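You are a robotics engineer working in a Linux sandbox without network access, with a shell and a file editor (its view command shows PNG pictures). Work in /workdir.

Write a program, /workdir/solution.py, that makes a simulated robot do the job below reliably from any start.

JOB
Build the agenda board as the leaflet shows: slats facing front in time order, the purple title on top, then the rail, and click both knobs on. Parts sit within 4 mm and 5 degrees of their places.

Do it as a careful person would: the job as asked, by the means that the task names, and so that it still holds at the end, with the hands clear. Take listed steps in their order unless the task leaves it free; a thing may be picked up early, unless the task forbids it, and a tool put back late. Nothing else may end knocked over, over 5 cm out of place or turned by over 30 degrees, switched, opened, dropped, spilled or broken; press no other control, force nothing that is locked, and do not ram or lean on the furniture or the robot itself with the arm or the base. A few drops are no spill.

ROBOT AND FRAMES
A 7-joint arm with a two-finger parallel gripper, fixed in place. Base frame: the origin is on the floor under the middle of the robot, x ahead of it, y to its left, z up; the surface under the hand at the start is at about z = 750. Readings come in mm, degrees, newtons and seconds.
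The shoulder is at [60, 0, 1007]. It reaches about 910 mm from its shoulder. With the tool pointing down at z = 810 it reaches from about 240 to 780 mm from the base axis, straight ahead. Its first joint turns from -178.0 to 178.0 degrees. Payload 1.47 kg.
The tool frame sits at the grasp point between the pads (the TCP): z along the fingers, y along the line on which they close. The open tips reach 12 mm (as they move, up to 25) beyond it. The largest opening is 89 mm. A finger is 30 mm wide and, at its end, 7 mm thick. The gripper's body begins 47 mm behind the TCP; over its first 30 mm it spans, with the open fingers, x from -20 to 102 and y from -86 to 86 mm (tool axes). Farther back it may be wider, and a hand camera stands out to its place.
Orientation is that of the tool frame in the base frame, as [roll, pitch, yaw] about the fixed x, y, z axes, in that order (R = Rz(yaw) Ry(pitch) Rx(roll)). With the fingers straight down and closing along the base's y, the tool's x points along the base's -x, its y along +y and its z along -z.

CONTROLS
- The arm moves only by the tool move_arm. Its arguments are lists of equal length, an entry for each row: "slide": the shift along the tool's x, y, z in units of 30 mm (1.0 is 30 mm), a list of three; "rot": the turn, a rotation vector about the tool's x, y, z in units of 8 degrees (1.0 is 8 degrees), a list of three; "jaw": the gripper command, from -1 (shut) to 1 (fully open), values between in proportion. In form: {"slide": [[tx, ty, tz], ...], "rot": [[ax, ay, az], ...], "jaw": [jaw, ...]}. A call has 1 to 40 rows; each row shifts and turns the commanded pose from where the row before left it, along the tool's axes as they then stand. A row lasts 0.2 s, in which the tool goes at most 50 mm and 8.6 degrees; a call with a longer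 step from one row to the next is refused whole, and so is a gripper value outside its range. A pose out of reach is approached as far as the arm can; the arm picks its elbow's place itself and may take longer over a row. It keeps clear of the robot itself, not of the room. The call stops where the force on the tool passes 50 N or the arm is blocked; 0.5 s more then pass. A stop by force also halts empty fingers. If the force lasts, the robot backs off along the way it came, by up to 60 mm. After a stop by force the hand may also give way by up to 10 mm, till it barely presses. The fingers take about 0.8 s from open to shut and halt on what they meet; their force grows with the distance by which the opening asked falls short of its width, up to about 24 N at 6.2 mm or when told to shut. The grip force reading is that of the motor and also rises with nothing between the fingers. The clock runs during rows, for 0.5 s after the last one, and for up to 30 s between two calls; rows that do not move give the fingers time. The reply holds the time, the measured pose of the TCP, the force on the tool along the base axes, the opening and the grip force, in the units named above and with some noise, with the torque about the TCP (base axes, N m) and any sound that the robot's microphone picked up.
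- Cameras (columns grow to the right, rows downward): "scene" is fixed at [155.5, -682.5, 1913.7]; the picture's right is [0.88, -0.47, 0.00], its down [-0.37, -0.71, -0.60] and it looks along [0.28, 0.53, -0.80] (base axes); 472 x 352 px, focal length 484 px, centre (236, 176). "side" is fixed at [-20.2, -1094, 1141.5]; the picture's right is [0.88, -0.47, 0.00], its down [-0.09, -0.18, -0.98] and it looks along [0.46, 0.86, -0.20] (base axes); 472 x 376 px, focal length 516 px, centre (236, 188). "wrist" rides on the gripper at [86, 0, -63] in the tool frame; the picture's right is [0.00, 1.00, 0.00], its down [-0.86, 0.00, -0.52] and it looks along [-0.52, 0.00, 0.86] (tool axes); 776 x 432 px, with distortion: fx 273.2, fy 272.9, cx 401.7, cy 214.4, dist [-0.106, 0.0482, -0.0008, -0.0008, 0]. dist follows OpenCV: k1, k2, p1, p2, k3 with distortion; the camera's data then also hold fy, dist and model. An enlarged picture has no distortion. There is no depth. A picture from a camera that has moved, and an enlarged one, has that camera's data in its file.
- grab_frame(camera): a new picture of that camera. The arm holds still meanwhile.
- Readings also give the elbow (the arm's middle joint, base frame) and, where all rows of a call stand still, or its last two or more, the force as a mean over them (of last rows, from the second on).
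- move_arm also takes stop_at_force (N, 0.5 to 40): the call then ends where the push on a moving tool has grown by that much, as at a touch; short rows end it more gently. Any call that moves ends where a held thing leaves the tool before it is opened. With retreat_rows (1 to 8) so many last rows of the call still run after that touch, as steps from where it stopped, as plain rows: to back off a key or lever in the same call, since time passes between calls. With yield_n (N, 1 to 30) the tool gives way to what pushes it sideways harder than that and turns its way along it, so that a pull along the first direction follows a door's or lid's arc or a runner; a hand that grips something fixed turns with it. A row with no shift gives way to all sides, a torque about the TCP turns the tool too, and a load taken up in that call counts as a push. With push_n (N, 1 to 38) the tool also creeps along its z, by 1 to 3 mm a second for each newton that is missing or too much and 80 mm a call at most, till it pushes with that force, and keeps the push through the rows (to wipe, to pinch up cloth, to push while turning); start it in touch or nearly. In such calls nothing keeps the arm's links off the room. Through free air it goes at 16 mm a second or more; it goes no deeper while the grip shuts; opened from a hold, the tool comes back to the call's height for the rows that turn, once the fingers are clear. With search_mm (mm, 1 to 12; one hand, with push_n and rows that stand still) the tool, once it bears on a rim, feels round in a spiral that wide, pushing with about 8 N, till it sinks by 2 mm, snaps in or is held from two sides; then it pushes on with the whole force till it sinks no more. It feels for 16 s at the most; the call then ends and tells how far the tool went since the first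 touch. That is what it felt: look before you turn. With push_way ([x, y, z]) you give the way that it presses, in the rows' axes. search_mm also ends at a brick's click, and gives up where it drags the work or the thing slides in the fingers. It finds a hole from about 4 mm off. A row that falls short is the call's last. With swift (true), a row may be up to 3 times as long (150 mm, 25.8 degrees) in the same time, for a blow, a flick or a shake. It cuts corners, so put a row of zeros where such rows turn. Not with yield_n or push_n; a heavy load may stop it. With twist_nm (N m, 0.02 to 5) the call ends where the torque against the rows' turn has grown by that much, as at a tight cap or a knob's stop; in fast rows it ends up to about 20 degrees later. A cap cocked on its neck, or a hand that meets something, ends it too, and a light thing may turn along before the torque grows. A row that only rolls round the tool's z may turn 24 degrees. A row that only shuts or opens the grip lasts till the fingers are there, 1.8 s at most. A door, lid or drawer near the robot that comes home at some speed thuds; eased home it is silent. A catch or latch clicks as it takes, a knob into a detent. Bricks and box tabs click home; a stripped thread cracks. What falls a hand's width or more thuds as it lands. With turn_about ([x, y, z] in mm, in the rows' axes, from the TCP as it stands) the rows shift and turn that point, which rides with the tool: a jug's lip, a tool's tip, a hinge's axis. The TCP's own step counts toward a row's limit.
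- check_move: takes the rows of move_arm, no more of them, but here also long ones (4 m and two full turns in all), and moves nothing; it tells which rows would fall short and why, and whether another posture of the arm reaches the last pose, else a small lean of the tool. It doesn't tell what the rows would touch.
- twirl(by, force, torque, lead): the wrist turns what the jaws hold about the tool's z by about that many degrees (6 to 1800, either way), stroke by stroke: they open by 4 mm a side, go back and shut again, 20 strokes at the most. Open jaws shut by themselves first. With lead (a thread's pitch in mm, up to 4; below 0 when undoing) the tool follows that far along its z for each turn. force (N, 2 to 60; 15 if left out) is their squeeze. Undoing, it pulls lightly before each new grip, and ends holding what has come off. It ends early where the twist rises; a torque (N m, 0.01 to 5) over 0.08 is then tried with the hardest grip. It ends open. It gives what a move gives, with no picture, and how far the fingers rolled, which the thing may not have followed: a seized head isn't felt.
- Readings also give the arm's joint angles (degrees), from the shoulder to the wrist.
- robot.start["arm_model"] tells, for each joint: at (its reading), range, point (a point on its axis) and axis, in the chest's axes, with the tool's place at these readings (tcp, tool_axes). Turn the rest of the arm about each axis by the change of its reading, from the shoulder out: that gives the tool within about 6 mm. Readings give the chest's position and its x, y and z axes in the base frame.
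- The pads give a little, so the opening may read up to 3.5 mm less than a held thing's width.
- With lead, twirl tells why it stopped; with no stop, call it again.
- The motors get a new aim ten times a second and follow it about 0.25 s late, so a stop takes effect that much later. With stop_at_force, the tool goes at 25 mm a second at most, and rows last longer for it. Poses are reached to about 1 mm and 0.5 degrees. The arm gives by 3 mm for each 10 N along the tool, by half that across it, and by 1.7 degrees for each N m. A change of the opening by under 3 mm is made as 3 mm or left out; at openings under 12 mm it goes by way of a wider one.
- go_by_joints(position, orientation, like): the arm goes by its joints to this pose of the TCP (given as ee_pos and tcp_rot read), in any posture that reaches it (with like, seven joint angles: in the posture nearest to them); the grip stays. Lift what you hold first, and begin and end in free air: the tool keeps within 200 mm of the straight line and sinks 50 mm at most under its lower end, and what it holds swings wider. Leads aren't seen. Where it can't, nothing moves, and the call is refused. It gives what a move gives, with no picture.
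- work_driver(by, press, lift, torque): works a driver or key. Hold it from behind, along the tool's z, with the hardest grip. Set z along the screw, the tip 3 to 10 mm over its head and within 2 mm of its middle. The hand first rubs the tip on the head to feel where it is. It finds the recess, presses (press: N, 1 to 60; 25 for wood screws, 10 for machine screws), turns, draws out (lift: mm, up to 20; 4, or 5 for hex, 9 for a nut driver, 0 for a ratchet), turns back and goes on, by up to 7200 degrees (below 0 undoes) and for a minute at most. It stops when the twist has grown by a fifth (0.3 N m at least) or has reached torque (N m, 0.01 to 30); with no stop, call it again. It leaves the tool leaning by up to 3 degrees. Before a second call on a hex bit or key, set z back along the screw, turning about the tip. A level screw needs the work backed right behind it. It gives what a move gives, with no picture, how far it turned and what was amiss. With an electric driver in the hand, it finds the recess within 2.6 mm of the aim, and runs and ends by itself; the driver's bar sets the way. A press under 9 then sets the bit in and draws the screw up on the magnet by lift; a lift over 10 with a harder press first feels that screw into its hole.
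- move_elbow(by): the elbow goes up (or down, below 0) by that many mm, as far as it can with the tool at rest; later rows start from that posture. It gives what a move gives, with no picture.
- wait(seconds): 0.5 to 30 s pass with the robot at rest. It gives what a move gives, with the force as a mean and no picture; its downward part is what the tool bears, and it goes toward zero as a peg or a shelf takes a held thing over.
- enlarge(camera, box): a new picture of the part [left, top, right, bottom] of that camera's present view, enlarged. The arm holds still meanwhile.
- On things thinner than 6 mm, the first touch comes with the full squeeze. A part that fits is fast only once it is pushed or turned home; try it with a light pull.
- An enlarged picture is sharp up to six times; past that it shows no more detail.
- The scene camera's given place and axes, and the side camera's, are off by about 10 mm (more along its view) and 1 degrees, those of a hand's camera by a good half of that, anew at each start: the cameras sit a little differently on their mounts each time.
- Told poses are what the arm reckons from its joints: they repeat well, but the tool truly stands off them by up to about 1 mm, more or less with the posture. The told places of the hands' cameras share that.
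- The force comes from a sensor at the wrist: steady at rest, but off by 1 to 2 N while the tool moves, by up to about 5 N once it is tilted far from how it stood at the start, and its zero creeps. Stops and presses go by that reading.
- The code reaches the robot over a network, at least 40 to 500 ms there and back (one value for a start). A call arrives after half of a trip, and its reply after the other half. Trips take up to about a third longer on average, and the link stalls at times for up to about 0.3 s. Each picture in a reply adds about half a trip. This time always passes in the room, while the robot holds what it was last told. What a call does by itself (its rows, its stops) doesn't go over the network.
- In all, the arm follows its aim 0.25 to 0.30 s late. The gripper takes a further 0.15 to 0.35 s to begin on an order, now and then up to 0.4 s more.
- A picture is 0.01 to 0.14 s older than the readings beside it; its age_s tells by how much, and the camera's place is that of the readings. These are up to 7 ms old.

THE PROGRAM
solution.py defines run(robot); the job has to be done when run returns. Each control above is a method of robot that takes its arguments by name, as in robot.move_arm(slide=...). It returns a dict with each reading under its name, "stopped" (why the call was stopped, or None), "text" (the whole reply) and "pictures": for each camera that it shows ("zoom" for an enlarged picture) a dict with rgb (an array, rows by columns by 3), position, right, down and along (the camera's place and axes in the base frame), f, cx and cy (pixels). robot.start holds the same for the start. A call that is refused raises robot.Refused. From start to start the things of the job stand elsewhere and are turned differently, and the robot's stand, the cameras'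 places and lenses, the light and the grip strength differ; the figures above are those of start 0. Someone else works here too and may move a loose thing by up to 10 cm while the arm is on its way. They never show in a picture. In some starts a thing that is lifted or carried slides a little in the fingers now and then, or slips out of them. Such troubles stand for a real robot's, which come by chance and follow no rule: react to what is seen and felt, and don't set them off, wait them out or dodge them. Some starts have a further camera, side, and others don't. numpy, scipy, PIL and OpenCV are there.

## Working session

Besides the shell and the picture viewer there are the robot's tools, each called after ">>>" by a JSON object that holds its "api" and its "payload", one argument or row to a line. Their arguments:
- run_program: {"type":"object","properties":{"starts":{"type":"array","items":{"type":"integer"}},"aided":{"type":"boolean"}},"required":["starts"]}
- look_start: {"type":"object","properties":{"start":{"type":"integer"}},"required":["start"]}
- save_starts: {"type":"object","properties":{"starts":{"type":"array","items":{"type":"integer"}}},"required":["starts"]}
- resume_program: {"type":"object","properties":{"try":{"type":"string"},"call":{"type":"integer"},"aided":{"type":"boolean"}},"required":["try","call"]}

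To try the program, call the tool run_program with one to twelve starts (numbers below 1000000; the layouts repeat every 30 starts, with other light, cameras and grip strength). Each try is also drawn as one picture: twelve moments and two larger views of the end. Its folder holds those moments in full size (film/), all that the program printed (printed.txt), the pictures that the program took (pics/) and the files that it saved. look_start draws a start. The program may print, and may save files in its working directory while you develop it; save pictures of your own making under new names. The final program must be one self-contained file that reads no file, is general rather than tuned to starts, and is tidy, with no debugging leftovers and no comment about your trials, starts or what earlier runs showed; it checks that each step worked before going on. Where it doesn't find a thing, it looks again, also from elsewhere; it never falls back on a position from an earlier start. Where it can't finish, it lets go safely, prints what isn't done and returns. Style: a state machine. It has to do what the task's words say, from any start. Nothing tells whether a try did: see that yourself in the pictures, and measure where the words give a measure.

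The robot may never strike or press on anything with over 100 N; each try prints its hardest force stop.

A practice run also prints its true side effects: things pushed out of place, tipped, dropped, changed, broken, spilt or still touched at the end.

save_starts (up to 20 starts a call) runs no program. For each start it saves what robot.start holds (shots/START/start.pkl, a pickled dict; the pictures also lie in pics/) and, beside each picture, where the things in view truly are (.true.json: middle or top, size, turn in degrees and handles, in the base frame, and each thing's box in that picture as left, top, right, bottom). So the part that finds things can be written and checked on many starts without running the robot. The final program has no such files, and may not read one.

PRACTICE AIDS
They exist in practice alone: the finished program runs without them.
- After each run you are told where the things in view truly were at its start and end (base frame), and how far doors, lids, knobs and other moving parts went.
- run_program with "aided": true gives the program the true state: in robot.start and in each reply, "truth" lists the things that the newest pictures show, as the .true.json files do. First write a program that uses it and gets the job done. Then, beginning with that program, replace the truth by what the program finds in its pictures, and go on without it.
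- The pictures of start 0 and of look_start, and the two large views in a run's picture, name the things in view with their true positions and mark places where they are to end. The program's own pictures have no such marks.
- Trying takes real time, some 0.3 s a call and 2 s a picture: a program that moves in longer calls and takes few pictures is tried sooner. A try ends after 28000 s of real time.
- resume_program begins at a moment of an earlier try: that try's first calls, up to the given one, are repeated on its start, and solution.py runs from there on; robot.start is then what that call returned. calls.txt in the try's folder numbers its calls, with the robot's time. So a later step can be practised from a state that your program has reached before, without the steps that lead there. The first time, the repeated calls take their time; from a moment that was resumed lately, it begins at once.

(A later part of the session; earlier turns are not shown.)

>>> {"api": "run_program", "payload": {
  "starts": [134,139,140,141,142,143,144,145,146,147,148,149]
}}

```text
start 134: the program ran to its end; ended at 655 s after 365 calls; force stops 0; side effects: none; picture: runs/035_start134/film.png
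truly, at the start (base frame, mm): agenda plinth middle [507.0, 232.0, 768.0], turned 61.0 degrees; grooved post middle [720.0, 11.0, 864.0], turned -84.0 degrees; grooved post middle [726.0, -49.0, 864.0], turned 96.0 degrees; blue slat middle [492.0, 528.0, 768.0], turned -88.0 degrees; teal slat middle [594.0, 532.0, 768.0], turned -88.0 degrees; green slat middle [424.0, 525.0, 768.0], turned -88.0 degrees; yellow slat middle [526.0, 529.0, 768.0], turned -88.0 degrees; orange slat middle [390.0, 523.0, 768.0], turned -88.0 degrees; red slat middle [560.0, 531.0, 768.0], turned -88.0 degrees; purple slat middle [458.0, 526.0, 768.0], turned -88.0 degrees; top rail middle [559.0, -107.0, 768.0], turned -93.0 degrees; black knob middle [695.0, -120.0, 763.0], turned -66.0 degrees; black knob middle [691.0, -213.0, 763.0], turned 100.0 degrees
truly, at the end (base frame, mm): agenda plinth middle [507.0, 232.0, 768.0], turned 61.0 degrees; grooved post middle [456.0, 139.0, 866.0], turned 61.0 degrees; grooved post middle [558.0, 325.0, 866.0], turned -119.0 degrees; blue slat middle [507.0, 232.0, 798.0], turned 61.0 degrees; teal slat middle [508.0, 233.0, 822.0], turned 61.0 degrees; green slat middle [507.0, 232.0, 846.0], turned 61.0 degrees; yellow slat middle [507.0, 232.0, 870.0], turned 61.0 degrees; orange slat middle [507.0, 233.0, 894.0], turned 61.0 degrees; red slat middle [507.0, 233.0, 918.0], turned 61.0 degrees; purple slat middle [507.0, 232.0, 942.0], turned 61.0 degrees; top rail middle [506.0, 232.0, 959.0], turned 61.0 degrees; black knob middle [560.0, 329.0, 976.0], turned -50.0 degrees; black knob middle [454.0, 136.0, 976.0], turned -180.0 degrees; rail rest middle [559.0, -107.0, 757.0], turned -93.0 degrees; post block middle [723.0, -19.0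, 768.0], turned -84.0 degrees
PICK: the knob is no longer there
FIND: the knob was not found
The agenda board is built.

start 139: the program ran to its end; ended at 569 s after 322 calls; force stops 0; side effects: none; picture: runs/035_start139/film.png
truly, at the start (base frame, mm): agenda plinth middle [545.0, 36.0, 768.0], turned -5.0 degrees; grooved post middle [739.0, -172.0, 864.0], turned -118.0 degrees; grooved post middle [710.0, -225.0, 864.0], turned 62.0 degrees; blue slat middle [549.0, 307.0, 768.0], turned -107.0 degrees; teal slat middle [646.0, 277.0, 768.0], turned -107.0 degrees; green slat middle [484.0, 327.0, 768.0], turned -107.0 degrees; yellow slat middle [581.0, 297.0, 768.0], turned -107.0 degrees; orange slat middle [451.0, 337.0, 768.0], turned -107.0 degrees; red slat middle [614.0, 287.0, 768.0], turned -107.0 degrees; purple slat middle [516.0, 317.0, 768.0], turned -107.0 degrees; top rail middle [514.0, -294.0, 768.0], turned -64.0 degrees; black knob middle [614.0, -249.0, 763.0], turned 21.0 degrees; black knob middle [780.0, -349.0, 763.0], turned 60.0 degrees; rail rest middle [514.0, -294.0, 757.0], turned -64.0 degrees; post block middle [725.0, -199.0, 768.0], turned -118.0 degrees
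truly, at the end (base frame, mm): agenda plinth middle [545.0, 36.0, 768.0], turned -5.0 degrees; grooved post middle [439.0, 46.0, 866.0], turned -5.0 degrees; grooved post middle [651.0, 26.0, 866.0], turned 175.0 degrees; blue slat middle [546.0, 36.0, 798.0], turned -5.0 degrees; teal slat middle [546.0, 36.0, 822.0], turned -5.0 degrees; green slat middle [545.0, 36.0, 846.0], turned -5.0 degrees; yellow slat middle [546.0, 35.0, 870.0], turned -5.0 degrees; orange slat middle [546.0, 36.0, 894.0], turned -5.0 degrees; red slat middle [546.0, 36.0, 918.0], turned -6.0 degrees; purple slat middle [546.0, 35.0, 942.0], turned -5.0 degrees; top rail middle [544.0, 36.0, 959.0], turned -6.0 degrees; black knob middle [435.0, 46.0, 976.0], turned 46.0 degrees; black knob middle [655.0, 25.0, 976.0], turned 84.0 degrees; rail rest middle [514.0, -294.0, 757.0], turned -65.0 degrees
The agenda board is built.

start 140: the program ran to its end; ended at 660 s after 374 calls; force stops 0; side effects: none; picture: runs/035_start140/film.png
truly, at the start (base frame, mm): agenda plinth middle [619.0, 56.0, 768.0], turned 1.0 degrees; grooved post middle [691.0, -67.0, 864.0], turned -87.0 degrees; grooved post middle [695.0, -126.0, 864.0], turned 93.0 degrees; blue slat middle [642.0, 275.0, 768.0], turned -109.0 degrees; teal slat middle [738.0, 242.0, 768.0], turned -109.0 degrees; green slat middle [578.0, 298.0, 768.0], turned -109.0 degrees; yellow slat middle [674.0, 264.0, 768.0], turned -109.0 degrees; orange slat middle [546.0, 309.0, 768.0], turned -109.0 degrees; red slat middle [706.0, 253.0, 768.0], turned -109.0 degrees; purple slat middle [610.0, 287.0, 768.0], turned -109.0 degrees; top rail middle [545.0, -191.0, 768.0], turned -96.0 degrees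; black knob middle [765.0, -96.0, 763.0], turned 53.0 degrees; black knob middle [732.0, -249.0, 763.0], turned 62.0 degrees; slat rack middle [642.0, 275.0, 757.0], turned -109.0 degrees
truly, at the end (base frame, mm): agenda plinth middle [619.0, 56.0, 768.0], turned 1.0 degrees; grooved post middle [512.0, 55.0, 866.0], turned 1.0 degrees; grooved post middle [725.0, 57.0, 866.0], turned -179.0 degrees; blue slat middle [620.0, 55.0, 798.0], turned 1.0 degrees; teal slat middle [619.0, 56.0, 822.0], turned 0.0 degrees; green slat middle [619.0, 55.0, 846.0], turned 1.0 degrees; yellow slat middle [619.0, 55.0, 870.0], turned 1.0 degrees; orange slat middle [619.0, 55.0, 894.0], turned 1.0 degrees; red slat middle [619.0, 55.0, 918.0], turned 1.0 degrees; purple slat middle [619.0, 55.0, 942.0], turned 1.0 degrees; top rail middle [618.0, 56.0, 959.0], turned 1.0 degrees; black knob middle [508.0, 55.0, 976.0], turned 54.0 degrees; black knob middle [729.0, 57.0, 976.0], turned 78.0 degrees; rail rest middle [545.0, -191.0, 757.0], turned -96.0 degrees; post block middle [693.0, -96.0, 768.0], turned -87.0 degrees
DRAG: the knob or its place is out of reach
FIND: the knob was not found
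The agenda board is built.

start 141: the program ran to its end; ended at 640 s after 305 calls; force stops 0; side effects: none; picture: runs/035_start141/film.png
truly, at the start (base frame, mm): agenda plinth middle [677.0, 113.0, 768.0], turned 165.0 degrees; grooved post middle [709.0, -90.0, 864.0], turned -111.0 degrees; grooved post middle [688.0, -146.0, 864.0], turned 69.0 degrees; blue slat middle [589.0, 363.0, 768.0], turned -96.0 degrees; teal slat middle [690.0, 352.0, 768.0], turned -96.0 degrees; green slat middle [521.0, 371.0, 768.0], turned -96.0 degrees; yellow slat middle [623.0, 359.0, 768.0], turned -96.0 degrees; orange slat middle [488.0, 374.0, 768.0], turned -96.0 degrees; red slat middle [657.0, 356.0, 768.0], turned -96.0 degrees; purple slat middle [555.0, 367.0, 768.0], turned -96.0 degrees; top rail middle [533.0, -108.0, 768.0], turned -120.0 degrees; black knob middle [797.0, -216.0, 763.0], turned -35.0 degrees; black knob middle [724.0, -296.0, 763.0], turned 26.0 degrees; slat rack middle [589.0, 363.0, 757.0], turned -96.0 degrees; rail rest middle [533.0, -108.0, 757.0], turned -120.0 degrees
truly, at the end (base frame, mm): agenda plinth middle [677.0, 113.0, 768.0], turned 165.0 degrees; grooved post middle [780.0, 86.0, 866.0], turned 166.0 degrees; grooved post middle [575.0, 140.0, 866.0], turned -15.0 degrees; blue slat middle [677.0, 113.0, 798.0], turned 165.0 degrees; teal slat middle [380.0, 360.0, 762.0], turned -90.0 degrees; green slat middle [522.0, 371.0, 768.0], turned -96.0 degrees; yellow slat middle [623.0, 359.0, 768.0], turned -96.0 degrees; orange slat middle [488.0, 374.0, 768.0], turned -96.0 degrees; red slat middle [657.0, 355.0, 768.0], turned -96.0 degrees; purple slat middle [555.0, 367.0,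 768.0], turned -96.0 degrees; top rail middle [533.0, -108.0, 768.0], turned -120.0 degrees; black knob middle [797.0, -216.0, 763.0], turned -35.0 degrees; black knob middle [724.0, -296.0, 763.0], turned 26.0 degrees; slat rack middle [589.0, 363.0, 757.0], turned -96.0 degrees
CARRY: the arm was stopped on its way
CARRY: the arm fell short
CARRY: the arm fell short
CARRY: the arm fell short
CARRY: the arm fell short
CARRY: the arm fell short
CARRY: the arm fell short
Not done: teal, green, yellow, orange, red, purple, rail, knob, knob

start 142: the program ran to its end; ended at 576 s after 345 calls; force stops 0; side effects: none; picture: runs/035_start142/film.png
truly, at the start (base frame, mm): agenda plinth middle [519.0, 154.0, 768.0], turned -8.0 degrees; grooved post middle [730.0, -67.0, 864.0], turned -54.0 degrees; grooved post middle [765.0, -116.0, 864.0], turned 126.0 degrees; blue slat middle [509.0, 392.0, 768.0], turned -126.0 degrees; teal slat middle [592.0, 332.0, 768.0], turned -126.0 degrees; green slat middle [454.0, 432.0, 768.0], turned -126.0 degrees; yellow slat middle [537.0, 372.0, 768.0], turned -126.0 degrees; orange slat middle [426.0, 452.0, 768.0], turned -126.0 degrees; red slat middle [564.0, 352.0, 768.0], turned -126.0 degrees; purple slat middle [481.0, 412.0, 768.0], turned -126.0 degrees; top rail middle [557.0, -78.0, 768.0], turned -91.0 degrees; black knob middle [617.0, -205.0, 763.0], turned 88.0 degrees; black knob middle [662.0, -216.0, 763.0], turned -179.0 degrees; rail rest middle [557.0, -78.0, 757.0], turned -91.0 degrees
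truly, at the end (base frame, mm): agenda plinth middle [519.0, 154.0, 768.0], turned -8.0 degrees; grooved post middle [414.0, 169.0, 866.0], turned -8.0 degrees; grooved post middle [624.0, 139.0, 866.0], turned 172.0 degrees; blue slat middle [520.0, 154.0, 798.0], turned -8.0 degrees; teal slat middle [520.0, 154.0, 822.0], turned -8.0 degrees; green slat middle [519.0, 154.0, 846.0], turned -8.0 degrees; yellow slat middle [519.0, 154.0, 870.0], turned -8.0 degrees; orange slat middle [520.0, 153.0, 894.0], turned -8.0 degrees; red slat middle [519.0, 154.0, 918.0], turned -8.0 degrees; purple slat middle [519.0, 154.0, 942.0], turned -8.0 degrees; top rail middle [518.0, 154.0, 959.0], turned -8.0 degrees; black knob middle [628.0, 138.0, 976.0], turned 154.0 degrees; black knob middle [410.0, 169.0, 976.0], turned -154.0 degrees; rail rest middle [557.0, -78.0, 757.0], turned -91.0 degrees
PICK: the knob is no longer there
FIND: the knob was not found
The agenda board is built.

start 143: the program ran to its end; ended at 569 s after 341 calls; force stops 0; side effects: none; picture: runs/035_start143/film.png
truly, at the start (base frame, mm): agenda plinth middle [545.0, 135.0, 768.0], turned 147.0 degrees; grooved post middle [653.0, -46.0, 864.0], turned -121.0 degrees; grooved post middle [622.0, -98.0, 864.0], turned 59.0 degrees; blue slat middle [521.0, 437.0, 768.0], turned -93.0 degrees; teal slat middle [623.0, 432.0, 768.0], turned -93.0 degrees; green slat middle [454.0, 441.0, 768.0], turned -93.0 degrees; yellow slat middle [555.0, 436.0, 768.0], turned -93.0 degrees; orange slat middle [420.0, 442.0, 768.0], turned -93.0 degrees; red slat middle [589.0, 434.0, 768.0], turned -93.0 degrees; purple slat middle [488.0, 439.0, 768.0], turned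 -93.0 degrees; top rail middle [510.0, -189.0, 768.0], turned -84.0 degrees; black knob middle [621.0, -215.0, 763.0], turned 104.0 degrees; black knob middle [580.0, -266.0, 763.0], turned 171.0 degrees; rail rest middle [510.0, -189.0, 757.0], turned -84.0 degrees; post block middle [637.0, -72.0, 768.0], turned -121.0 degrees
truly, at the end (base frame, mm): agenda plinth middle [545.0, 135.0, 768.0], turned 147.0 degrees; grooved post middle [634.0, 77.0, 866.0], turned 147.0 degrees; grooved post middle [456.0, 193.0, 866.0], turned -33.0 degrees; blue slat middle [546.0, 135.0, 798.0], turned 147.0 degrees; teal slat middle [546.0, 135.0, 822.0], turned 147.0 degrees; green slat middle [545.0, 135.0, 846.0], turned 147.0 degrees; yellow slat middle [545.0, 135.0, 870.0], turned 147.0 degrees; orange slat middle [546.0, 135.0, 894.0], turned 147.0 degrees; red slat middle [546.0, 135.0, 918.0], turned 147.0 degrees; purple slat middle [545.0, 135.0, 942.0], turned 147.0 degrees; top rail middle [546.0, 135.0, 959.0], turned -34.0 degrees; black knob middle [453.0, 196.0, 976.0], turned 85.0 degrees; black knob middle [637.0, 74.0, 976.0], turned 153.0 degrees; slat rack middle [520.0, 437.0, 757.0], turned -93.0 degrees
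GAUGE: the purple slipped out
The agenda board is built.

start 144: the program ran to its end; ended at 757 s after 403 calls; force stops 0; side effects: none; picture: runs/035_start144/film.png
truly, at the start (base frame, mm): agenda plinth middle [443.0, 36.0, 768.0], turned -108.0 degrees; grooved post middle [621.0, -41.0, 864.0], turned -61.0 degrees; grooved post middle [651.0, -94.0, 864.0], turned 119.0 degrees; blue slat middle [482.0, 328.0, 768.0], turned -94.0 degrees; teal slat middle [584.0, 321.0, 768.0], turned -94.0 degrees; green slat middle [414.0, 333.0, 768.0], turned -94.0 degrees; yellow slat middle [516.0, 326.0, 768.0], turned -94.0 degrees; orange slat middle [380.0, 336.0, 768.0], turned -94.0 degrees; red slat middle [550.0, 323.0, 768.0], turned -94.0 degrees; purple slat middle [448.0, 331.0, 768.0], turned -94.0 degrees; top rail middle [477.0, -298.0, 768.0], turned -77.0 degrees; black knob middle [610.0, -276.0, 763.0], turned 85.0 degrees; black knob middle [615.0, -326.0, 763.0], turned 119.0 degrees; slat rack middle [482.0, 328.0, 757.0], turned -94.0 degrees; post block middle [636.0, -68.0, 768.0], turned -61.0 degrees; agenda board leaflet middle [867.0, 107.0, 883.0], turned -93.0 degrees
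truly, at the end (base frame, mm): agenda plinth middle [443.0, 36.0, 768.0], turned -108.0 degrees; grooved post middle [410.0, -65.0, 866.0], turned 72.0 degrees; grooved post middle [474.0, 137.0, 866.0], turned -108.0 degrees; blue slat middle [442.0, 35.0, 798.0], turned -108.0 degrees; teal slat middle [443.0, 36.0, 822.0], turned -107.0 degrees; green slat middle [443.0, 36.0, 846.0], turned -107.0 degrees; yellow slat middle [442.0, 35.0, 870.0], turned -107.0 degrees; orange slat middle [442.0, 35.0, 894.0], turned -107.0 degrees; red slat middle [442.0, 36.0, 918.0], turned -107.0 degrees; purple slat middle [442.0, 35.0, 942.0], turned -107.0 degrees; top rail middle [443.0, 36.0, 959.0], turned 73.0 degrees; black knob middle [409.0, -69.0, 976.0], turned -172.0 degrees; black knob middle [476.0, 141.0, 976.0], turned -124.0 degrees; post block middle [636.0, -68.0, 768.0], turned -61.0 degrees; rail rest middle [477.0, -298.0, 757.0], turned -77.0 degrees
CARRY: the arm was stopped on its way
The agenda board is built.

start 145: the program ran to its end; ended at 593 s after 357 calls; force stops 0; side effects: none; picture: runs/035_start145/film.png
truly, at the start (base frame, mm): agenda plinth middle [475.0, 178.0, 768.0], turned 152.0 degrees; grooved post middle [674.0, -88.0, 864.0], turned -122.0 degrees; grooved post middle [642.0, -138.0, 864.0], turned 58.0 degrees; blue slat middle [592.0, 418.0, 768.0], turned -87.0 degrees; teal slat middle [694.0, 423.0, 768.0], turned -87.0 degrees; green slat middle [524.0, 414.0, 768.0], turned -87.0 degrees; yellow slat middle [626.0, 419.0, 768.0], turned -87.0 degrees; orange slat middle [490.0, 413.0, 768.0], turned -87.0 degrees; red slat middle [660.0, 421.0, 768.0], turned -87.0 degrees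; purple slat middle [558.0, 416.0, 768.0], turned -87.0 degrees; top rail middle [489.0, -109.0, 768.0], turned -106.0 degrees; black knob middle [565.0, -161.0, 763.0], turned -90.0 degrees; black knob middle [605.0, -207.0, 763.0], turned 89.0 degrees; slat rack middle [592.0, 418.0, 757.0], turned -87.0 degrees
truly, at the end (base frame, mm): agenda plinth middle [475.0, 178.0, 768.0], turned 152.0 degrees; grooved post middle [569.0, 128.0, 866.0], turned 152.0 degrees; grooved post middle [382.0, 228.0, 866.0], turned -28.0 degrees; blue slat middle [474.0, 179.0, 798.0], turned 152.0 degrees; teal slat middle [476.0, 178.0, 822.0], turned 152.0 degrees; green slat middle [476.0, 178.0, 846.0], turned 152.0 degrees; yellow slat middle [476.0, 178.0, 870.0], turned 152.0 degrees; orange slat middle [476.0, 178.0, 894.0], turned 152.0 degrees; red slat middle [475.0, 179.0, 918.0], turned 152.0 degrees; purple slat middle [476.0, 178.0, 942.0], turned 152.0 degrees; top rail middle [475.0, 178.0, 959.0], turned 152.0 degrees; black knob middle [378.0, 230.0, 976.0], turned -118.0 degrees; black knob middle [573.0, 126.0, 976.0], turned 121.0 degrees; slat rack middle [595.0, 418.0, 757.0], turned -87.0 degrees
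PICK: the post did not come free
The agenda board is built.

start 146: the program ran to its end; ended at 536 s after 319 calls; force stops 0; side effects: none; picture: runs/035_start146/film.png
truly, at the start (base frame, mm): agenda plinth middle [566.0, 76.0, 768.0], turned 151.0 degrees; grooved post middle [648.0, -136.0, 864.0], turned -113.0 degrees; grooved post middle [625.0, -191.0, 864.0], turned 67.0 degrees; blue slat middle [562.0, 329.0, 768.0], turned -79.0 degrees; teal slat middle [662.0, 349.0, 768.0], turned -79.0 degrees; green slat middle [495.0, 316.0, 768.0], turned -79.0 degrees; yellow slat middle [595.0, 336.0, 768.0], turned -79.0 degrees; orange slat middle [462.0, 309.0, 768.0], turned -79.0 degrees; red slat middle [629.0, 342.0, 768.0], turned -79.0 degrees; purple slat middle [529.0, 322.0, 768.0], turned -79.0 degrees; top rail middle [419.0, -217.0, 768.0], turned -73.0 degrees; black knob middle [773.0, -251.0, 763.0], turned 106.0 degrees; black knob middle [561.0, -303.0, 763.0], turned 89.0 degrees; slat rack middle [562.0, 329.0, 757.0], turned -79.0 degrees
truly, at the end (base frame, mm): agenda plinth middle [566.0, 76.0, 768.0], turned 151.0 degrees; grooved post middle [659.0, 24.0, 866.0], turned 150.0 degrees; grooved post middle [473.0, 128.0, 866.0], turned -29.0 degrees; blue slat middle [567.0, 76.0, 798.0], turned 151.0 degrees; teal slat middle [566.0, 77.0, 822.0], turned 151.0 degrees; green slat middle [566.0, 76.0, 846.0], turned 151.0 degrees; yellow slat middle [567.0, 76.0, 870.0], turned 151.0 degrees; orange slat middle [567.0, 76.0, 894.0], turned 151.0 degrees; red slat middle [566.0, 76.0, 918.0], turned 151.0 degrees; purple slat middle [566.0, 76.0, 942.0], turned 151.0 degrees; top rail middle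 [566.0, 76.0, 959.0], turned -29.0 degrees; black knob middle [662.0, 22.0, 976.0], turned 91.0 degrees; black knob middle [470.0, 130.0, 976.0], turned 89.0 degrees; slat rack middle [562.0, 329.0, 757.0], turned -79.0 degrees
The agenda board is built.

start 147: the program ran to its end; ended at 554 s after 328 calls; force stops 0; side effects: none; picture: runs/035_start147/film.png
truly, at the start (base frame, mm): agenda plinth middle [555.0, 60.0, 768.0], turned -8.0 degrees; grooved post middle [743.0, -77.0, 864.0], turned -56.0 degrees; grooved post middle [777.0, -127.0, 864.0], turned 124.0 degrees; blue slat middle [544.0, 285.0, 768.0], turned -66.0 degrees; teal slat middle [638.0, 325.0, 768.0], turned -66.0 degrees; green slat middle [482.0, 258.0, 768.0], turned -66.0 degrees; yellow slat middle [576.0, 298.0, 768.0], turned -66.0 degrees; orange slat middle [451.0, 244.0, 768.0], turned -66.0 degrees; red slat middle [607.0, 312.0, 768.0], turned -66.0 degrees; purple slat middle [513.0, 271.0, 768.0], turned -66.0 degrees; top rail middle [404.0, -160.0, 768.0], turned -69.0 degrees; black knob middle [589.0, -232.0, 763.0], turned 115.0 degrees; black knob middle [645.0, -232.0, 763.0], turned -170.0 degrees; rail rest middle [404.0, -160.0, 757.0], turned -69.0 degrees; slat rack middle [544.0, 285.0, 757.0], turned -66.0 degrees
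truly, at the end (base frame, mm): agenda plinth middle [555.0, 60.0, 768.0], turned -8.0 degrees; grooved post middle [450.0, 76.0, 866.0], turned -8.0 degrees; grooved post middle [660.0, 45.0, 866.0], turned 172.0 degrees; blue slat middle [554.0, 60.0, 798.0], turned -8.0 degrees; teal slat middle [556.0, 60.0, 822.0], turned -8.0 degrees; green slat middle [555.0, 60.0, 846.0], turned -8.0 degrees; yellow slat middle [556.0, 60.0, 870.0], turned -8.0 degrees; orange slat middle [556.0, 60.0, 894.0], turned -8.0 degrees; red slat middle [555.0, 60.0, 918.0], turned -9.0 degrees; purple slat middle [555.0, 60.0, 942.0], turned -8.0 degrees; top rail middle [554.0, 60.0, 959.0], turned -9.0 degrees; black knob middle [446.0, 76.0, 976.0], turned 136.0 degrees; black knob middle [664.0, 44.0, 976.0], turned -164.0 degrees; rail rest middle [404.0, -160.0, 757.0], turned -69.0 degrees; slat rack middle [544.0, 285.0, 757.0], turned -66.0 degrees
The agenda board is built.

start 148: the program ran to its end; ended at 699 s after 399 calls; force stops 0; side effects: none; picture: runs/035_start148/film.png
truly, at the start (base frame, mm): agenda plinth middle [577.0, -17.0, 768.0], turned -169.0 degrees; grooved post middle [798.0, -166.0, 864.0], turned -93.0 degrees; grooved post middle [795.0, -226.0, 864.0], turned 87.0 degrees; blue slat middle [643.0, 214.0, 768.0], turned -78.0 degrees; teal slat middle [742.0, 235.0, 768.0], turned -78.0 degrees; green slat middle [576.0, 200.0, 768.0], turned -78.0 degrees; yellow slat middle [676.0, 221.0, 768.0], turned -78.0 degrees; orange slat middle [543.0, 193.0, 768.0], turned -78.0 degrees; red slat middle [709.0, 228.0, 768.0], turned -78.0 degrees; purple slat middle [609.0, 207.0, 768.0], turned -78.0 degrees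; top rail middle [502.0, -345.0, 768.0], turned -71.0 degrees; black knob middle [695.0, -432.0, 763.0], turned 57.0 degrees; black knob middle [621.0, -395.0, 763.0], turned -61.0 degrees; rail rest middle [502.0, -345.0, 757.0], turned -71.0 degrees
truly, at the end (base frame, mm): agenda plinth middle [577.0, -17.0, 768.0], turned -169.0 degrees; grooved post middle [681.0, 3.0, 866.0], turned -169.0 degrees; grooved post middle [473.0, -38.0, 866.0], turned 11.0 degrees; blue slat middle [577.0, -18.0, 798.0], turned -169.0 degrees; teal slat middle [577.0, -17.0, 822.0], turned -169.0 degrees; green slat middle [578.0, -17.0, 846.0], turned -169.0 degrees; yellow slat middle [578.0, -17.0, 870.0], turned -169.0 degrees; orange slat middle [578.0, -17.0, 894.0], turned -169.0 degrees; red slat middle [578.0, -17.0, 918.0], turned -169.0 degrees; purple slat middle [578.0, -17.0, 942.0], turned -169.0 degrees; top rail middle [576.0, -18.0, 959.0], turned 11.0 degrees; black knob middle [685.0, 4.0, 976.0], turned 98.0 degrees; black knob middle [469.0, -38.0, 976.0], turned -20.0 degrees; slat rack middle [642.0, 214.0, 757.0], turned -78.0 degrees
CARRY: the arm was stopped on its way
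The agenda board is built.

start 149: the program ran to its end; ended at 550 s after 337 calls; force stops 0; side effects: none; picture: runs/035_start149/film.png
truly, at the start (base frame, mm): agenda plinth middle [516.0, 20.0, 768.0], turned -93.0 degrees; grooved post middle [695.0, -174.0, 864.0], turned -61.0 degrees; grooved post middle [723.0, -226.0, 864.0], turned 119.0 degrees; blue slat middle [559.0, 344.0, 768.0], turned -78.0 degrees; teal slat middle [658.0, 365.0, 768.0], turned -78.0 degrees; green slat middle [492.0, 330.0, 768.0], turned -78.0 degrees; yellow slat middle [592.0, 351.0, 768.0], turned -78.0 degrees; orange slat middle [459.0, 323.0, 768.0], turned -78.0 degrees; red slat middle [625.0, 358.0, 768.0], turned -78.0 degrees; purple slat middle [525.0, 337.0, 768.0], turned -78.0 degrees; top rail middle [498.0, -273.0, 768.0], turned -98.0 degrees; black knob middle [569.0, -265.0, 763.0], turned 12.0 degrees; black knob middle [571.0, -336.0, 763.0], turned 101.0 degrees; rail rest middle [498.0, -273.0, 757.0], turned -98.0 degrees; post block middle [709.0, -200.0, 768.0], turned -61.0 degrees
truly, at the end (base frame, mm): agenda plinth middle [516.0, 20.0, 768.0], turned -93.0 degrees; grooved post middle [521.0, 126.0, 866.0], turned -93.0 degrees; grooved post middle [510.0, -86.0, 866.0], turned 87.0 degrees; blue slat middle [516.0, 20.0, 798.0], turned -93.0 degrees; teal slat middle [516.0, 20.0, 822.0], turned -93.0 degrees; green slat middle [516.0, 21.0, 846.0], turned -93.0 degrees; yellow slat middle [516.0, 21.0, 870.0], turned -93.0 degrees; orange slat middle [516.0, 21.0, 894.0], turned -93.0 degrees; red slat middle [516.0, 21.0, 918.0], turned -93.0 degrees; purple slat middle [516.0, 19.0, 942.0],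 turned -93.0 degrees; top rail middle [516.0, 20.0, 959.0], turned 87.0 degrees; black knob middle [510.0, -90.0, 976.0], turned -66.0 degrees; black knob middle [522.0, 131.0, 976.0], turned -142.0 degrees; rail rest middle [498.0, -273.0, 757.0], turned -98.0 degrees; post block middle [709.0, -200.0, 768.0], turned -61.0 degrees
The agenda board is built.
```

```bash
cd /workdir/dev; python3 scan.py '035_*'; cat sm.py; grep -n "TROUBLE" ../runs/035_start14[1485]/log.txt
```

```text
035_start134 elbow2 PLAN teal hop | INSERT rail:L091 d[-2,0,2] r[0,3,0] | PICK knob:L098=0.05 | !!PICK the knob is no longer there | !!FIND the knob was not found | INSERT knob:L119=0.52 | INSERT knob:L120 d[0,0,-6] r[0,0,0] | INSERT knob:L123=0.53
035_start139 elbow7 GAUGE rail:L086 d[0,0,6] r[0,3,0] | GAUGE knob:L096 d[0,1,6] r[0,0,0] | INSERT knob:L110=0.53
035_start140 elbow4 PLAN teal hop | GAUGE teal:L051=0.58 | CHECK yellow:L072 d[0,-4,0] r[0,0,0] | PLAN red hop | GAUGE rail:L110 d[0,0,7] r[0,3,0] | !!DRAG the knob or its place is out of reach | !!FIND the knob was not found | GAUGE knob:L133=0.58
035_start141 elbow20 CARRY teal:#105  stopped in row 5: the held thing left the tool;  | !!CARRY the arm was stopped on its way | PLAN teal hop | PLAN teal hop | !!CARRY the arm fell short | !!CARRY the arm fell short | !!CARRY the arm fell short | !!CARRY the arm fell short | GAUGE teal:L210=0.50 | !!CARRY the arm fell short | !!CARRY the arm fell short
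035_start142 elbow3 PICK knob:L092=0.00 | !!PICK the knob is no longer there | INSERT knob:L103=0.44 | !!FIND the knob was not found
035_start143 elbow2 !!GAUGE the purple slipped out | GAUGE rail:L103 d[0,0,6] r[0,3,0] | INSERT knob:L127=0.54
035_start144 elbow13 CARRY green:#135  stopped in row 6: the held thing left the tool;  | !!CARRY the arm was stopped on its way | PLAN green hop | GAUGE green:L094=0.52 | GAUGE green:L095 d[0,0,4] r[0,0,0] | GAUGE green:L096=0.52 | PICK green:L123=0.50 | GAUGE purple:L152=0.38 | GAUGE purple:L153 d[0,1,16] r[0,0,0] | GAUGE purple:L154=0.42 | INSERT knob:L194=0.37
035_start145 elbow11 PICK post:#54  stopped in row 8: the held thing left the tool;  | !!PICK the post did not come free | INSERT post:L026 d[0,0,4] r[0,0,0]
035_start146 elbow2 CHECK blue:L035=0.52 | GAUGE rail:L084 d[0,0,6] r[0,3,0]
035_start147 elbow9 
035_start148 elbow11 GAUGE red:L068=0.21 | GAUGE red:L069 d[0,0,15] r[0,0,0] | GAUGE red:L070=0.21 | CARRY rail:#281 thud stopped in row 11: the held thing left the t | !!CARRY the arm was stopped on its way | GAUGE rail:L130 d[0,1,5] r[0,2,0]
035_start149 elbow7 
# compact story of a run: sm.py run [from-regex] [max lines]
import sys,re
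txt=open(f'/workdir/runs/{sys.argv[1]}/log.txt').read().split('\n')
if len(sys.argv)>2: txt=txt[next(i for i,l in enumerate(txt) if re.search(sys.argv[2],l)):]
out=[];cur='';best=None;tr=None
def flush():
    global best,tr,cur
    if best: cur+=f' {best[1]}={best[0]:.2f}@{best[2]}'
    if tr: cur+=f' T{tr}'
    best=tr=None
for l in txt:
    if l.startswith('=='):
        flush(); s=l.split()[1]
        if s in('FIND','SURVEY') and len(cur)>60: out.append(cur); cur=''
        if s not in('RECOVER','PLAN'): cur+=' '+s[:4].lower()
    m=re.match(r'  (L\d+)_(\w+) sup ([\d.]+) .* at \[(.*?)\] r\[(.*?)\]',l)
    if m and (not best or float(m[3])>best[0]) and cur.split()[-1]=='find':
        from scipy.spatial.transform import Rotation as R; import numpy as np
        p=[round(float(x)) for x in m[4].split()]; r=R.from_euler('xyz',[float(x) for x in m[5].split()],degrees=True).as_matrix()
        best=(float(m[3]),m[1],f'{p[0]},{p[1]},{p[2]} t{np.degrees(np.arccos(np.clip(r[2,2],-1,1))):.0f}')
    m=re.match(r'\s+truth (.*) \((.*)\) (\S+) (\S+)',l)
    if m and ('knob' in m[1] or len(sys.argv)>4) and cur.split()[-1:] in(['find'],['surv']): tr=f"({m[2].replace('.0','').replace(' ','')}) t{m[4]}"
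    if l.startswith('!!'): flush(); cur+=' !'+l[11:].split(' ',1)[1][:34]+'!'
    if l.startswith(('DROPPED','OUTCOME')): flush(); cur+=' '+' '.join(l.split()[:2])
    if '??' in l and 'leant' in l: cur+=' LEANT'
out.append(cur); print('\n'.join(out[:int(sys.argv[3]) if len(sys.argv)>3 else 99]))
../runs/035_start141/log.txt:233:!! TROUBLE CARRY the arm was stopped on its way
../runs/035_start141/log.txt:611:!! TROUBLE CARRY the arm fell short
../runs/035_start141/log.txt:627:!! TROUBLE CARRY the arm fell short
../runs/035_start141/log.txt:728:!! TROUBLE CARRY the arm fell short
../runs/035_start141/log.txt:744:!! TROUBLE CARRY the arm fell short
../runs/035_start141/log.txt:845:!! TROUBLE CARRY the arm fell short
../runs/035_start141/log.txt:861:!! TROUBLE CARRY the arm fell short
../runs/035_start144/log.txt:286:!! TROUBLE CARRY the arm was stopped on its way
../runs/035_start145/log.txt:123:!! TROUBLE PICK the post did not come free
../runs/035_start148/log.txt:578:!! TROUBLE CARRY the arm was stopped on its way
```

View /workdir/runs/035_start141/film.png

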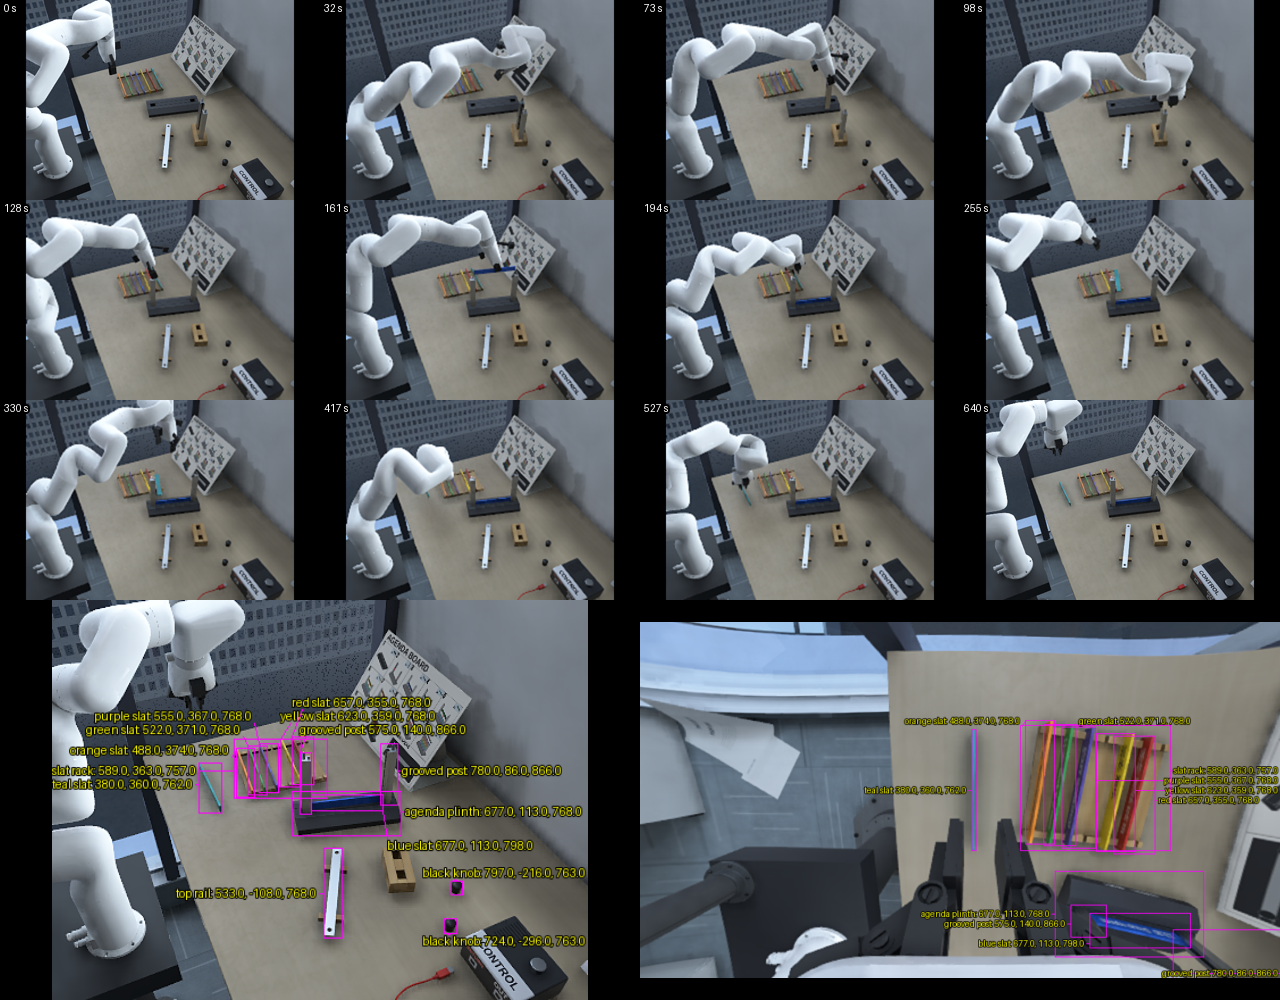

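```bash
cd /workdir/runs/035_start141; sed -n 575,660p log.txt | cut -c1-230
```

```text
  print 0.0
  print 0.0
  print 0.169
  print 0.022
  print 0.0
== PLAN teal call 194 real 543
   #195 grab_frame  (432, 776, 3) f273.2
  grasp [-8.    0.   31.62] r[180. -20. 180.] lean 0 direct True
== PICK teal call 195 real 552
   #196 453.7 move1  [236.1, 316.8, 1039.2] [179.8, -26.9, 60.9] F[0.2, -0.1, 0.2] w17.6 j[175, 28, -137, 124, -145, -56, 143] e[-42, 46, 1283]  
  route [array([380., 369., 816.])] 0.0s
   #197 455.9 move7  [380.3, 369.6, 815.8] [-179.5, -20.1, 89.8] F[0.0, -0.5, 0.3] w17.6 j[74, 40, -50, 107, -115, -53, 79] e[157, 196, 1209]  
   ?? text out of reach, approached as far as the arm can: row 1
   #198 457.1 move0  [380.6, 369.6, 815.6] [-179.5, -20.2, 89.8] F[-0.2, -0.2, 0.2] w17.6 j[63, 35, -35, 106, -126, -46, 86] e[178, 167, 1224]  
   #199 enlarge [345, 66, 475, 300] (436, 776, 3) f494.2
  L172_SLAT sup 1.00 d [-0.69  0.16 -0.11] r [ 0.08 -0.01 -0.13] at [379.72 362.01 749.87] r[ -0.76   0.08 -90.13] 0.0s
  contrast 1.0
   #200 459.8 move8 4 [381.0, 370.0, 781.1] [-179.5, -20.1, 89.8] F[-0.3, -0.3, 0.4] w17.6 j[60, 38, -32, 107, -122, -43, 82] e[190, 173, 1211]  
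   #201 461.1 move1  [381.0, 369.7, 780.8] [-179.5, -20.1, 89.8] F[-0.2, -0.4, 0.4] w4.8 j[60, 38, -32, 107, -122, -43, 81] e[190, 173, 1211]  
   #202 463.2 move7 12 [380.6, 370.0, 815.6] [-179.5, -20.2, 89.8] F[-0.3, -0.5, 0.0] w4.8 j[64, 35, -35, 106, -126, -46, 86] e[177, 168, 1223]  
== GAUGE teal call 202 real 559
   #203 enlarge [349, 39, 478, 157] (436, 776, 3) f949.2
  L173_SLAT sup 0.66 d [-0.25  1.43  0.  ] r [-0.06 -0.    0.13] at [381.58 362.11 784.64] r[ -0.43   0.18 -90.13] 0.1s
  L174_SLAT sup 0.66 d [0.   1.46 0.75] r [-0.07 -0.    0.11] at [381.61 362.36 783.89] r[ -0.42   0.18 -90.11] 0.0s
  L175_SLAT sup 0.66 d [-0.16  1.43 -0.  ] r [-0.06 -0.    0.12] at [381.63 362.4  783.8 ] r[ -0.38   0.19 -90.1 ] 0.1s
== CARRY teal call 203 real 561
  route [array([380., 370., 866.]), array([ 686.,  183., 1013.]), array([ 686.,  113., 1013.])] 0.1s
   #204 465.0 move2  [380.3, 369.6, 865.8] [-179.5, -20.1, 89.8] F[-0.2, -0.5, -0.1] w4.8 j[67, 31, -39, 102, -132, -52, 93] e[162, 159, 1237]  
   ?? text out of reach, approached as far as the arm can: row 12 (row 12: joint 7 at its end (1 is at the shoulder); short by 13.0 mm and 4.0 degrees)
   #205 468.2 move14  [630.8, 215.9, 987.6] [-179.7, -20.3, 4.2] F[-0.1, 0.0, -0.4] w4.8 j[42, 64, -82, 42, -112, -84, 175] e[292, 140, 1131]  
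   #206 469.3 move2  [653.0, 151.7, 987.6] [-179.6, -20.3, 4.3] F[-0.2, 0.0, -0.1] w4.8 j[35, 63, -80, 42, -111, -84, 168] e[307, 110, 1133]  
   ?? text out of reach, approached as far as the arm can: row 1
   #207 470.5 move0  [653.5, 151.1, 987.3] [-179.7, -20.3, 4.3] F[0.1, -0.4, 0.2] w4.8 j[34, 60, -71, 42, -120, -81, 170] e[306, 104, 1139]  
   #208 471.8 move3  [653.4, 151.1, 987.2] [-179.7, -20.3, 4.3] F[0.1, -0.5, 0.2] w4.8 j[34, 60, -71, 42, -120, -81, 170] e[306, 105, 1139]  
   ?? text out of reach, approached as far as the arm can: row 2 (row 2: joint 7 at its end (1 is at the shoulder); short by 8.0 mm and 2.0 degrees)
   #209 473.0 move6  [659.3, 142.7, 992.3] [-179.6, -20.4, -0.3] F[-0.2, 1.7, 0.0] w5.3 j[28, 69, -98, 30, -92, -92, 176] e[324, 83, 1118]  
!! TROUBLE CARRY the arm fell short
== RECOVER teal call 209 real 569
== GAUGE teal call 209 real 569
   #210 enlarge [353, 40, 483, 157] (436, 776, 3) f956.9
  L176_SLAT sup 1.00 d [ 0.16 -0.42  0.  ] r [ 0.12 -0.    0.07] at [651.01 142.51 961.59] r[ -0.5    0.38 179.66] 0.0s
== CARRY teal call 210 real 570
  route [array([ 659.,  143., 1042.]), array([ 686.,  112., 1013.])] 0.0s
   ?? text out of reach, approached as far as the arm can: row 1 (row 1: joint 6, 7 at its end (1 is at the shoulder); short by 9.0 mm and 0.0 degrees)
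   #211 474.2 move2  [656.9, 142.4, 999.4] [-179.5, -20.5, -0.1] F[-0.2, 1.7, -0.7] w5.3 j[29, 69, -100, 31, -91, -92, 176] e[322, 84, 1120]  
   ?? text out of reach, approached as far as the arm can: row 1 (row 1: joint 7 at its end (1 is at the shoulder); short by 9.0 mm and 0.0 degrees)
   #212 475.1 move2  [660.8, 139.9, 994.0] [-179.3, -20.7, -0.5] F[-0.8, 5.0, 0.3] w5.3 j[29, 70, -100, 32, -91, -92, 175] e[323, 86, 1118]  
   ?? text out of reach, approached as far as the arm can: row 1
   #213 476.1 move0  [661.3, 139.8, 994.4] [-179.3, -20.9, -0.4] F[0.6, 4.6, 0.7] w5.3 j[29, 70, -100, 33, -91, -92, 175] e[323, 86, 1118]  
   #214 477.5 move3  [661.6, 139.7, 994.3] [-179.3, -20.9, -0.4] F[0.7, 4.6, 0.4] w5.3 j[29, 70, -100, 33, -91, -92, 175] e[323, 86, 1118]  
   ?? text out of reach, approached as far as the arm can: row 1 (row 1: joint 7 at its end (1 is at the shoulder); short by 7.0 mm and 2.0 degrees)
   #215 478.6 move5  [662.4, 138.4, 994.4] [-179.4, -20.9, -1.0] F[0.4, 5.0, -0.5] w5.3 j[27, 69, -99, 29, -91, -92, 177] e[325, 77, 1118]  
!! TROUBLE CARRY the arm fell short
== RECOVER teal call 215 real 575
== SET_DOWN teal call 215 real 575
  route [array([613., 188., 995.]), array([379., 369., 880.]), array([379., 369., 830.])] 0.1s
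   #216 480.9 move2  [603.2, 171.2, 994.8] [-180.0, -20.9, -0.3] F[0.3, 0.0, -0.1] w4.8 j[55, 66, -99, 70, -103, -86, 161] e[254, 188, 1132]  
   #217 484.4 move14  [333.7, 288.0, 876.6] [179.0, -19.9, 105.1] F[-0.1, -0.4, 0.4] w4.8 j[95, 42, -82, 125, -111, -71, 52] e[94, 206, 1219]  
   #218 485.6 move2  [334.6, 287.7, 825.8] [178.9, -20.1, 105.1] F[-0.2, -0.7, -0.5] w4.8 j[90, 46, -75, 128, -104, -67, 45] e[110, 219, 1202]  
   ?? text out of reach, approached as far as the arm can: row 1
   #219 487.0 move0  [335.3, 289.0, 826.8] [178.8, -20.1, 105.2] F[-0.1, -0.2, 0.4] w4.8 j[68, 24, -45, 124, -126, -47, 60] e[152, 129, 1259]  
   #220 489.1 move3  [333.7, 287.9, 826.3] [178.8, -20.1, 105.1] F[-0.3, -0.2, 0.2] w4.8 j[68, 24, -46, 125, -126, -47, 60] e[151, 128, 1260]  
   #221 491.9 move10  [379.5, 369.5, 829.1] [179.8, -19.9, 90.7] F[0.0, -0.8, 0.2] w4.8 j[72, 37, -46, 106, -121, -51, 83] e[159, 182, 1221]  
== GAUGE teal call 221 real 584
   #222 enlarge [352, 40, 482, 158] (436, 776, 3) f949.2
  L177_SLAT sup 0.64 d [-0.08 -0.29  0.  ] r [-0.06 -0.    0.05] at [379.88 361.36 798.41] r[  0.18  -0.07 -89.7 ] 0.1s
  L178_SLAT sup 0.64 d [ 0.   -0.26  0.26] r [-0.06 -0.    0.04] at [379.92 361.44 798.15] r[  0.18  -0.07 -89.68] 0.1s
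  L179_SLAT sup 0.68 d [-0.15  1.42  0.  ] r [-0.07  0.    0.05] at [381.08 361.71 797.4 ] r[  0.22  -0.06 -89.35] 0.1s
   #223 494.0 move4 4 [380.3, 368.3, 814.2] [179.8, -19.9, 90.7] F[-0.4, -0.3, 0.3] w4.8 j[71, 38, -45, 107, -119, -50, 81] e[164, 185, 1216]  
   #224 496.6 move9 5 [380.2, 367.8, 781.0] [179.8, -20.1, 90.6] F[0.3, -0.7, 1.1] w4.8 j[68, 40, -41, 109, -115, -46, 76] e[175, 189, 1206]  stopped in row 9: the force on the tool changed by as much as was aske
   #225 497.9 move1  [379.9, 367.9, 781.1] [179.8, -20.1, 90.7] F[-0.2, -0.5, 0.1] w17.9 j[68, 40, -41, 109, -115, -46, 76] e[175, 190, 1206]  
   #226 499.0 move2  [380.4, 368.7, 811.9] [179.9, -19.9, 90.6] F[-0.2, -0.2, 0.5] w17.9 j[70, 38, -44, 107, -119, -49, 81] e[165, 185, 1215]  
== FIND teal call 226 real 589
   #227 500.7 move1  [379.8, 368.0, 811.7] [180.0, -19.8, 90.6] F[-0.4, -0.6, 0.3] w88.5 j[70, 38, -44, 107, -119, -49, 81] e[165, 185, 1215]  
  route [array([ 437.,  308., 1066.])] 0.0s
   #228 503.4 move9  [437.9, 308.3, 1066.7] [179.7, -3.8, 39.4] F[-0.4, -0.7, 0.8] w88.5 j[63, 43, -59, 54, -143, -95, 160] e[199, 175, 1204]  
   ?? text out of reach, approached as far as the arm can: row 1
   #229 504.6 move0  [437.7, 308.6, 1065.5] [179.7, -3.9, 39.5] F[0.0, -0.7, 0.3] w88.5 j[60, 40, -48, 53, -151, -93, 164] e[202, 165, 1210]  
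   #230 enlarge [249, 67, 430, 217] (436, 776, 3) f756.1
  route [array([ 237.,  318., 1040.])] 0.0s
   #231 507.2 move6  [237.3, 316.7, 1040.4] [179.6, -26.9, 61.0] F[-0.3, -0.7, 0.5] w88.5 j[168, 32, -134, 124, -139, -59, 138] e[-54, 64, 1275]  
   ?? text out of reach, approached as far as the arm can: row 1
   #232 508.3 move0  [237.4, 317.0, 1040.2] [179.9, -26.7, 61.0] F[-0.2, -0.4, 0.5] w88.5 j[174, 28, -136, 123, -144, -56, 143] e[-41, 48, 1283]  
   #233 enlarge [411, 47, 547, 243] (436, 776, 3) f577.7
  L180_SLAT sup 0.95 d [ 1.92  1.71 -0.48] r [1.38 0.03 0.44] at [522.44 370.63 755.53] r[  1.38   0.03 -96.48] 0.2s
  L181_SLAT sup 0.99 d [-2.41  4.25  0.01] r [ 2.21 -0.    0.39] at [623.57 359.68 756.02] r[  2.21  -0.01 -96.53] 0.1s
```

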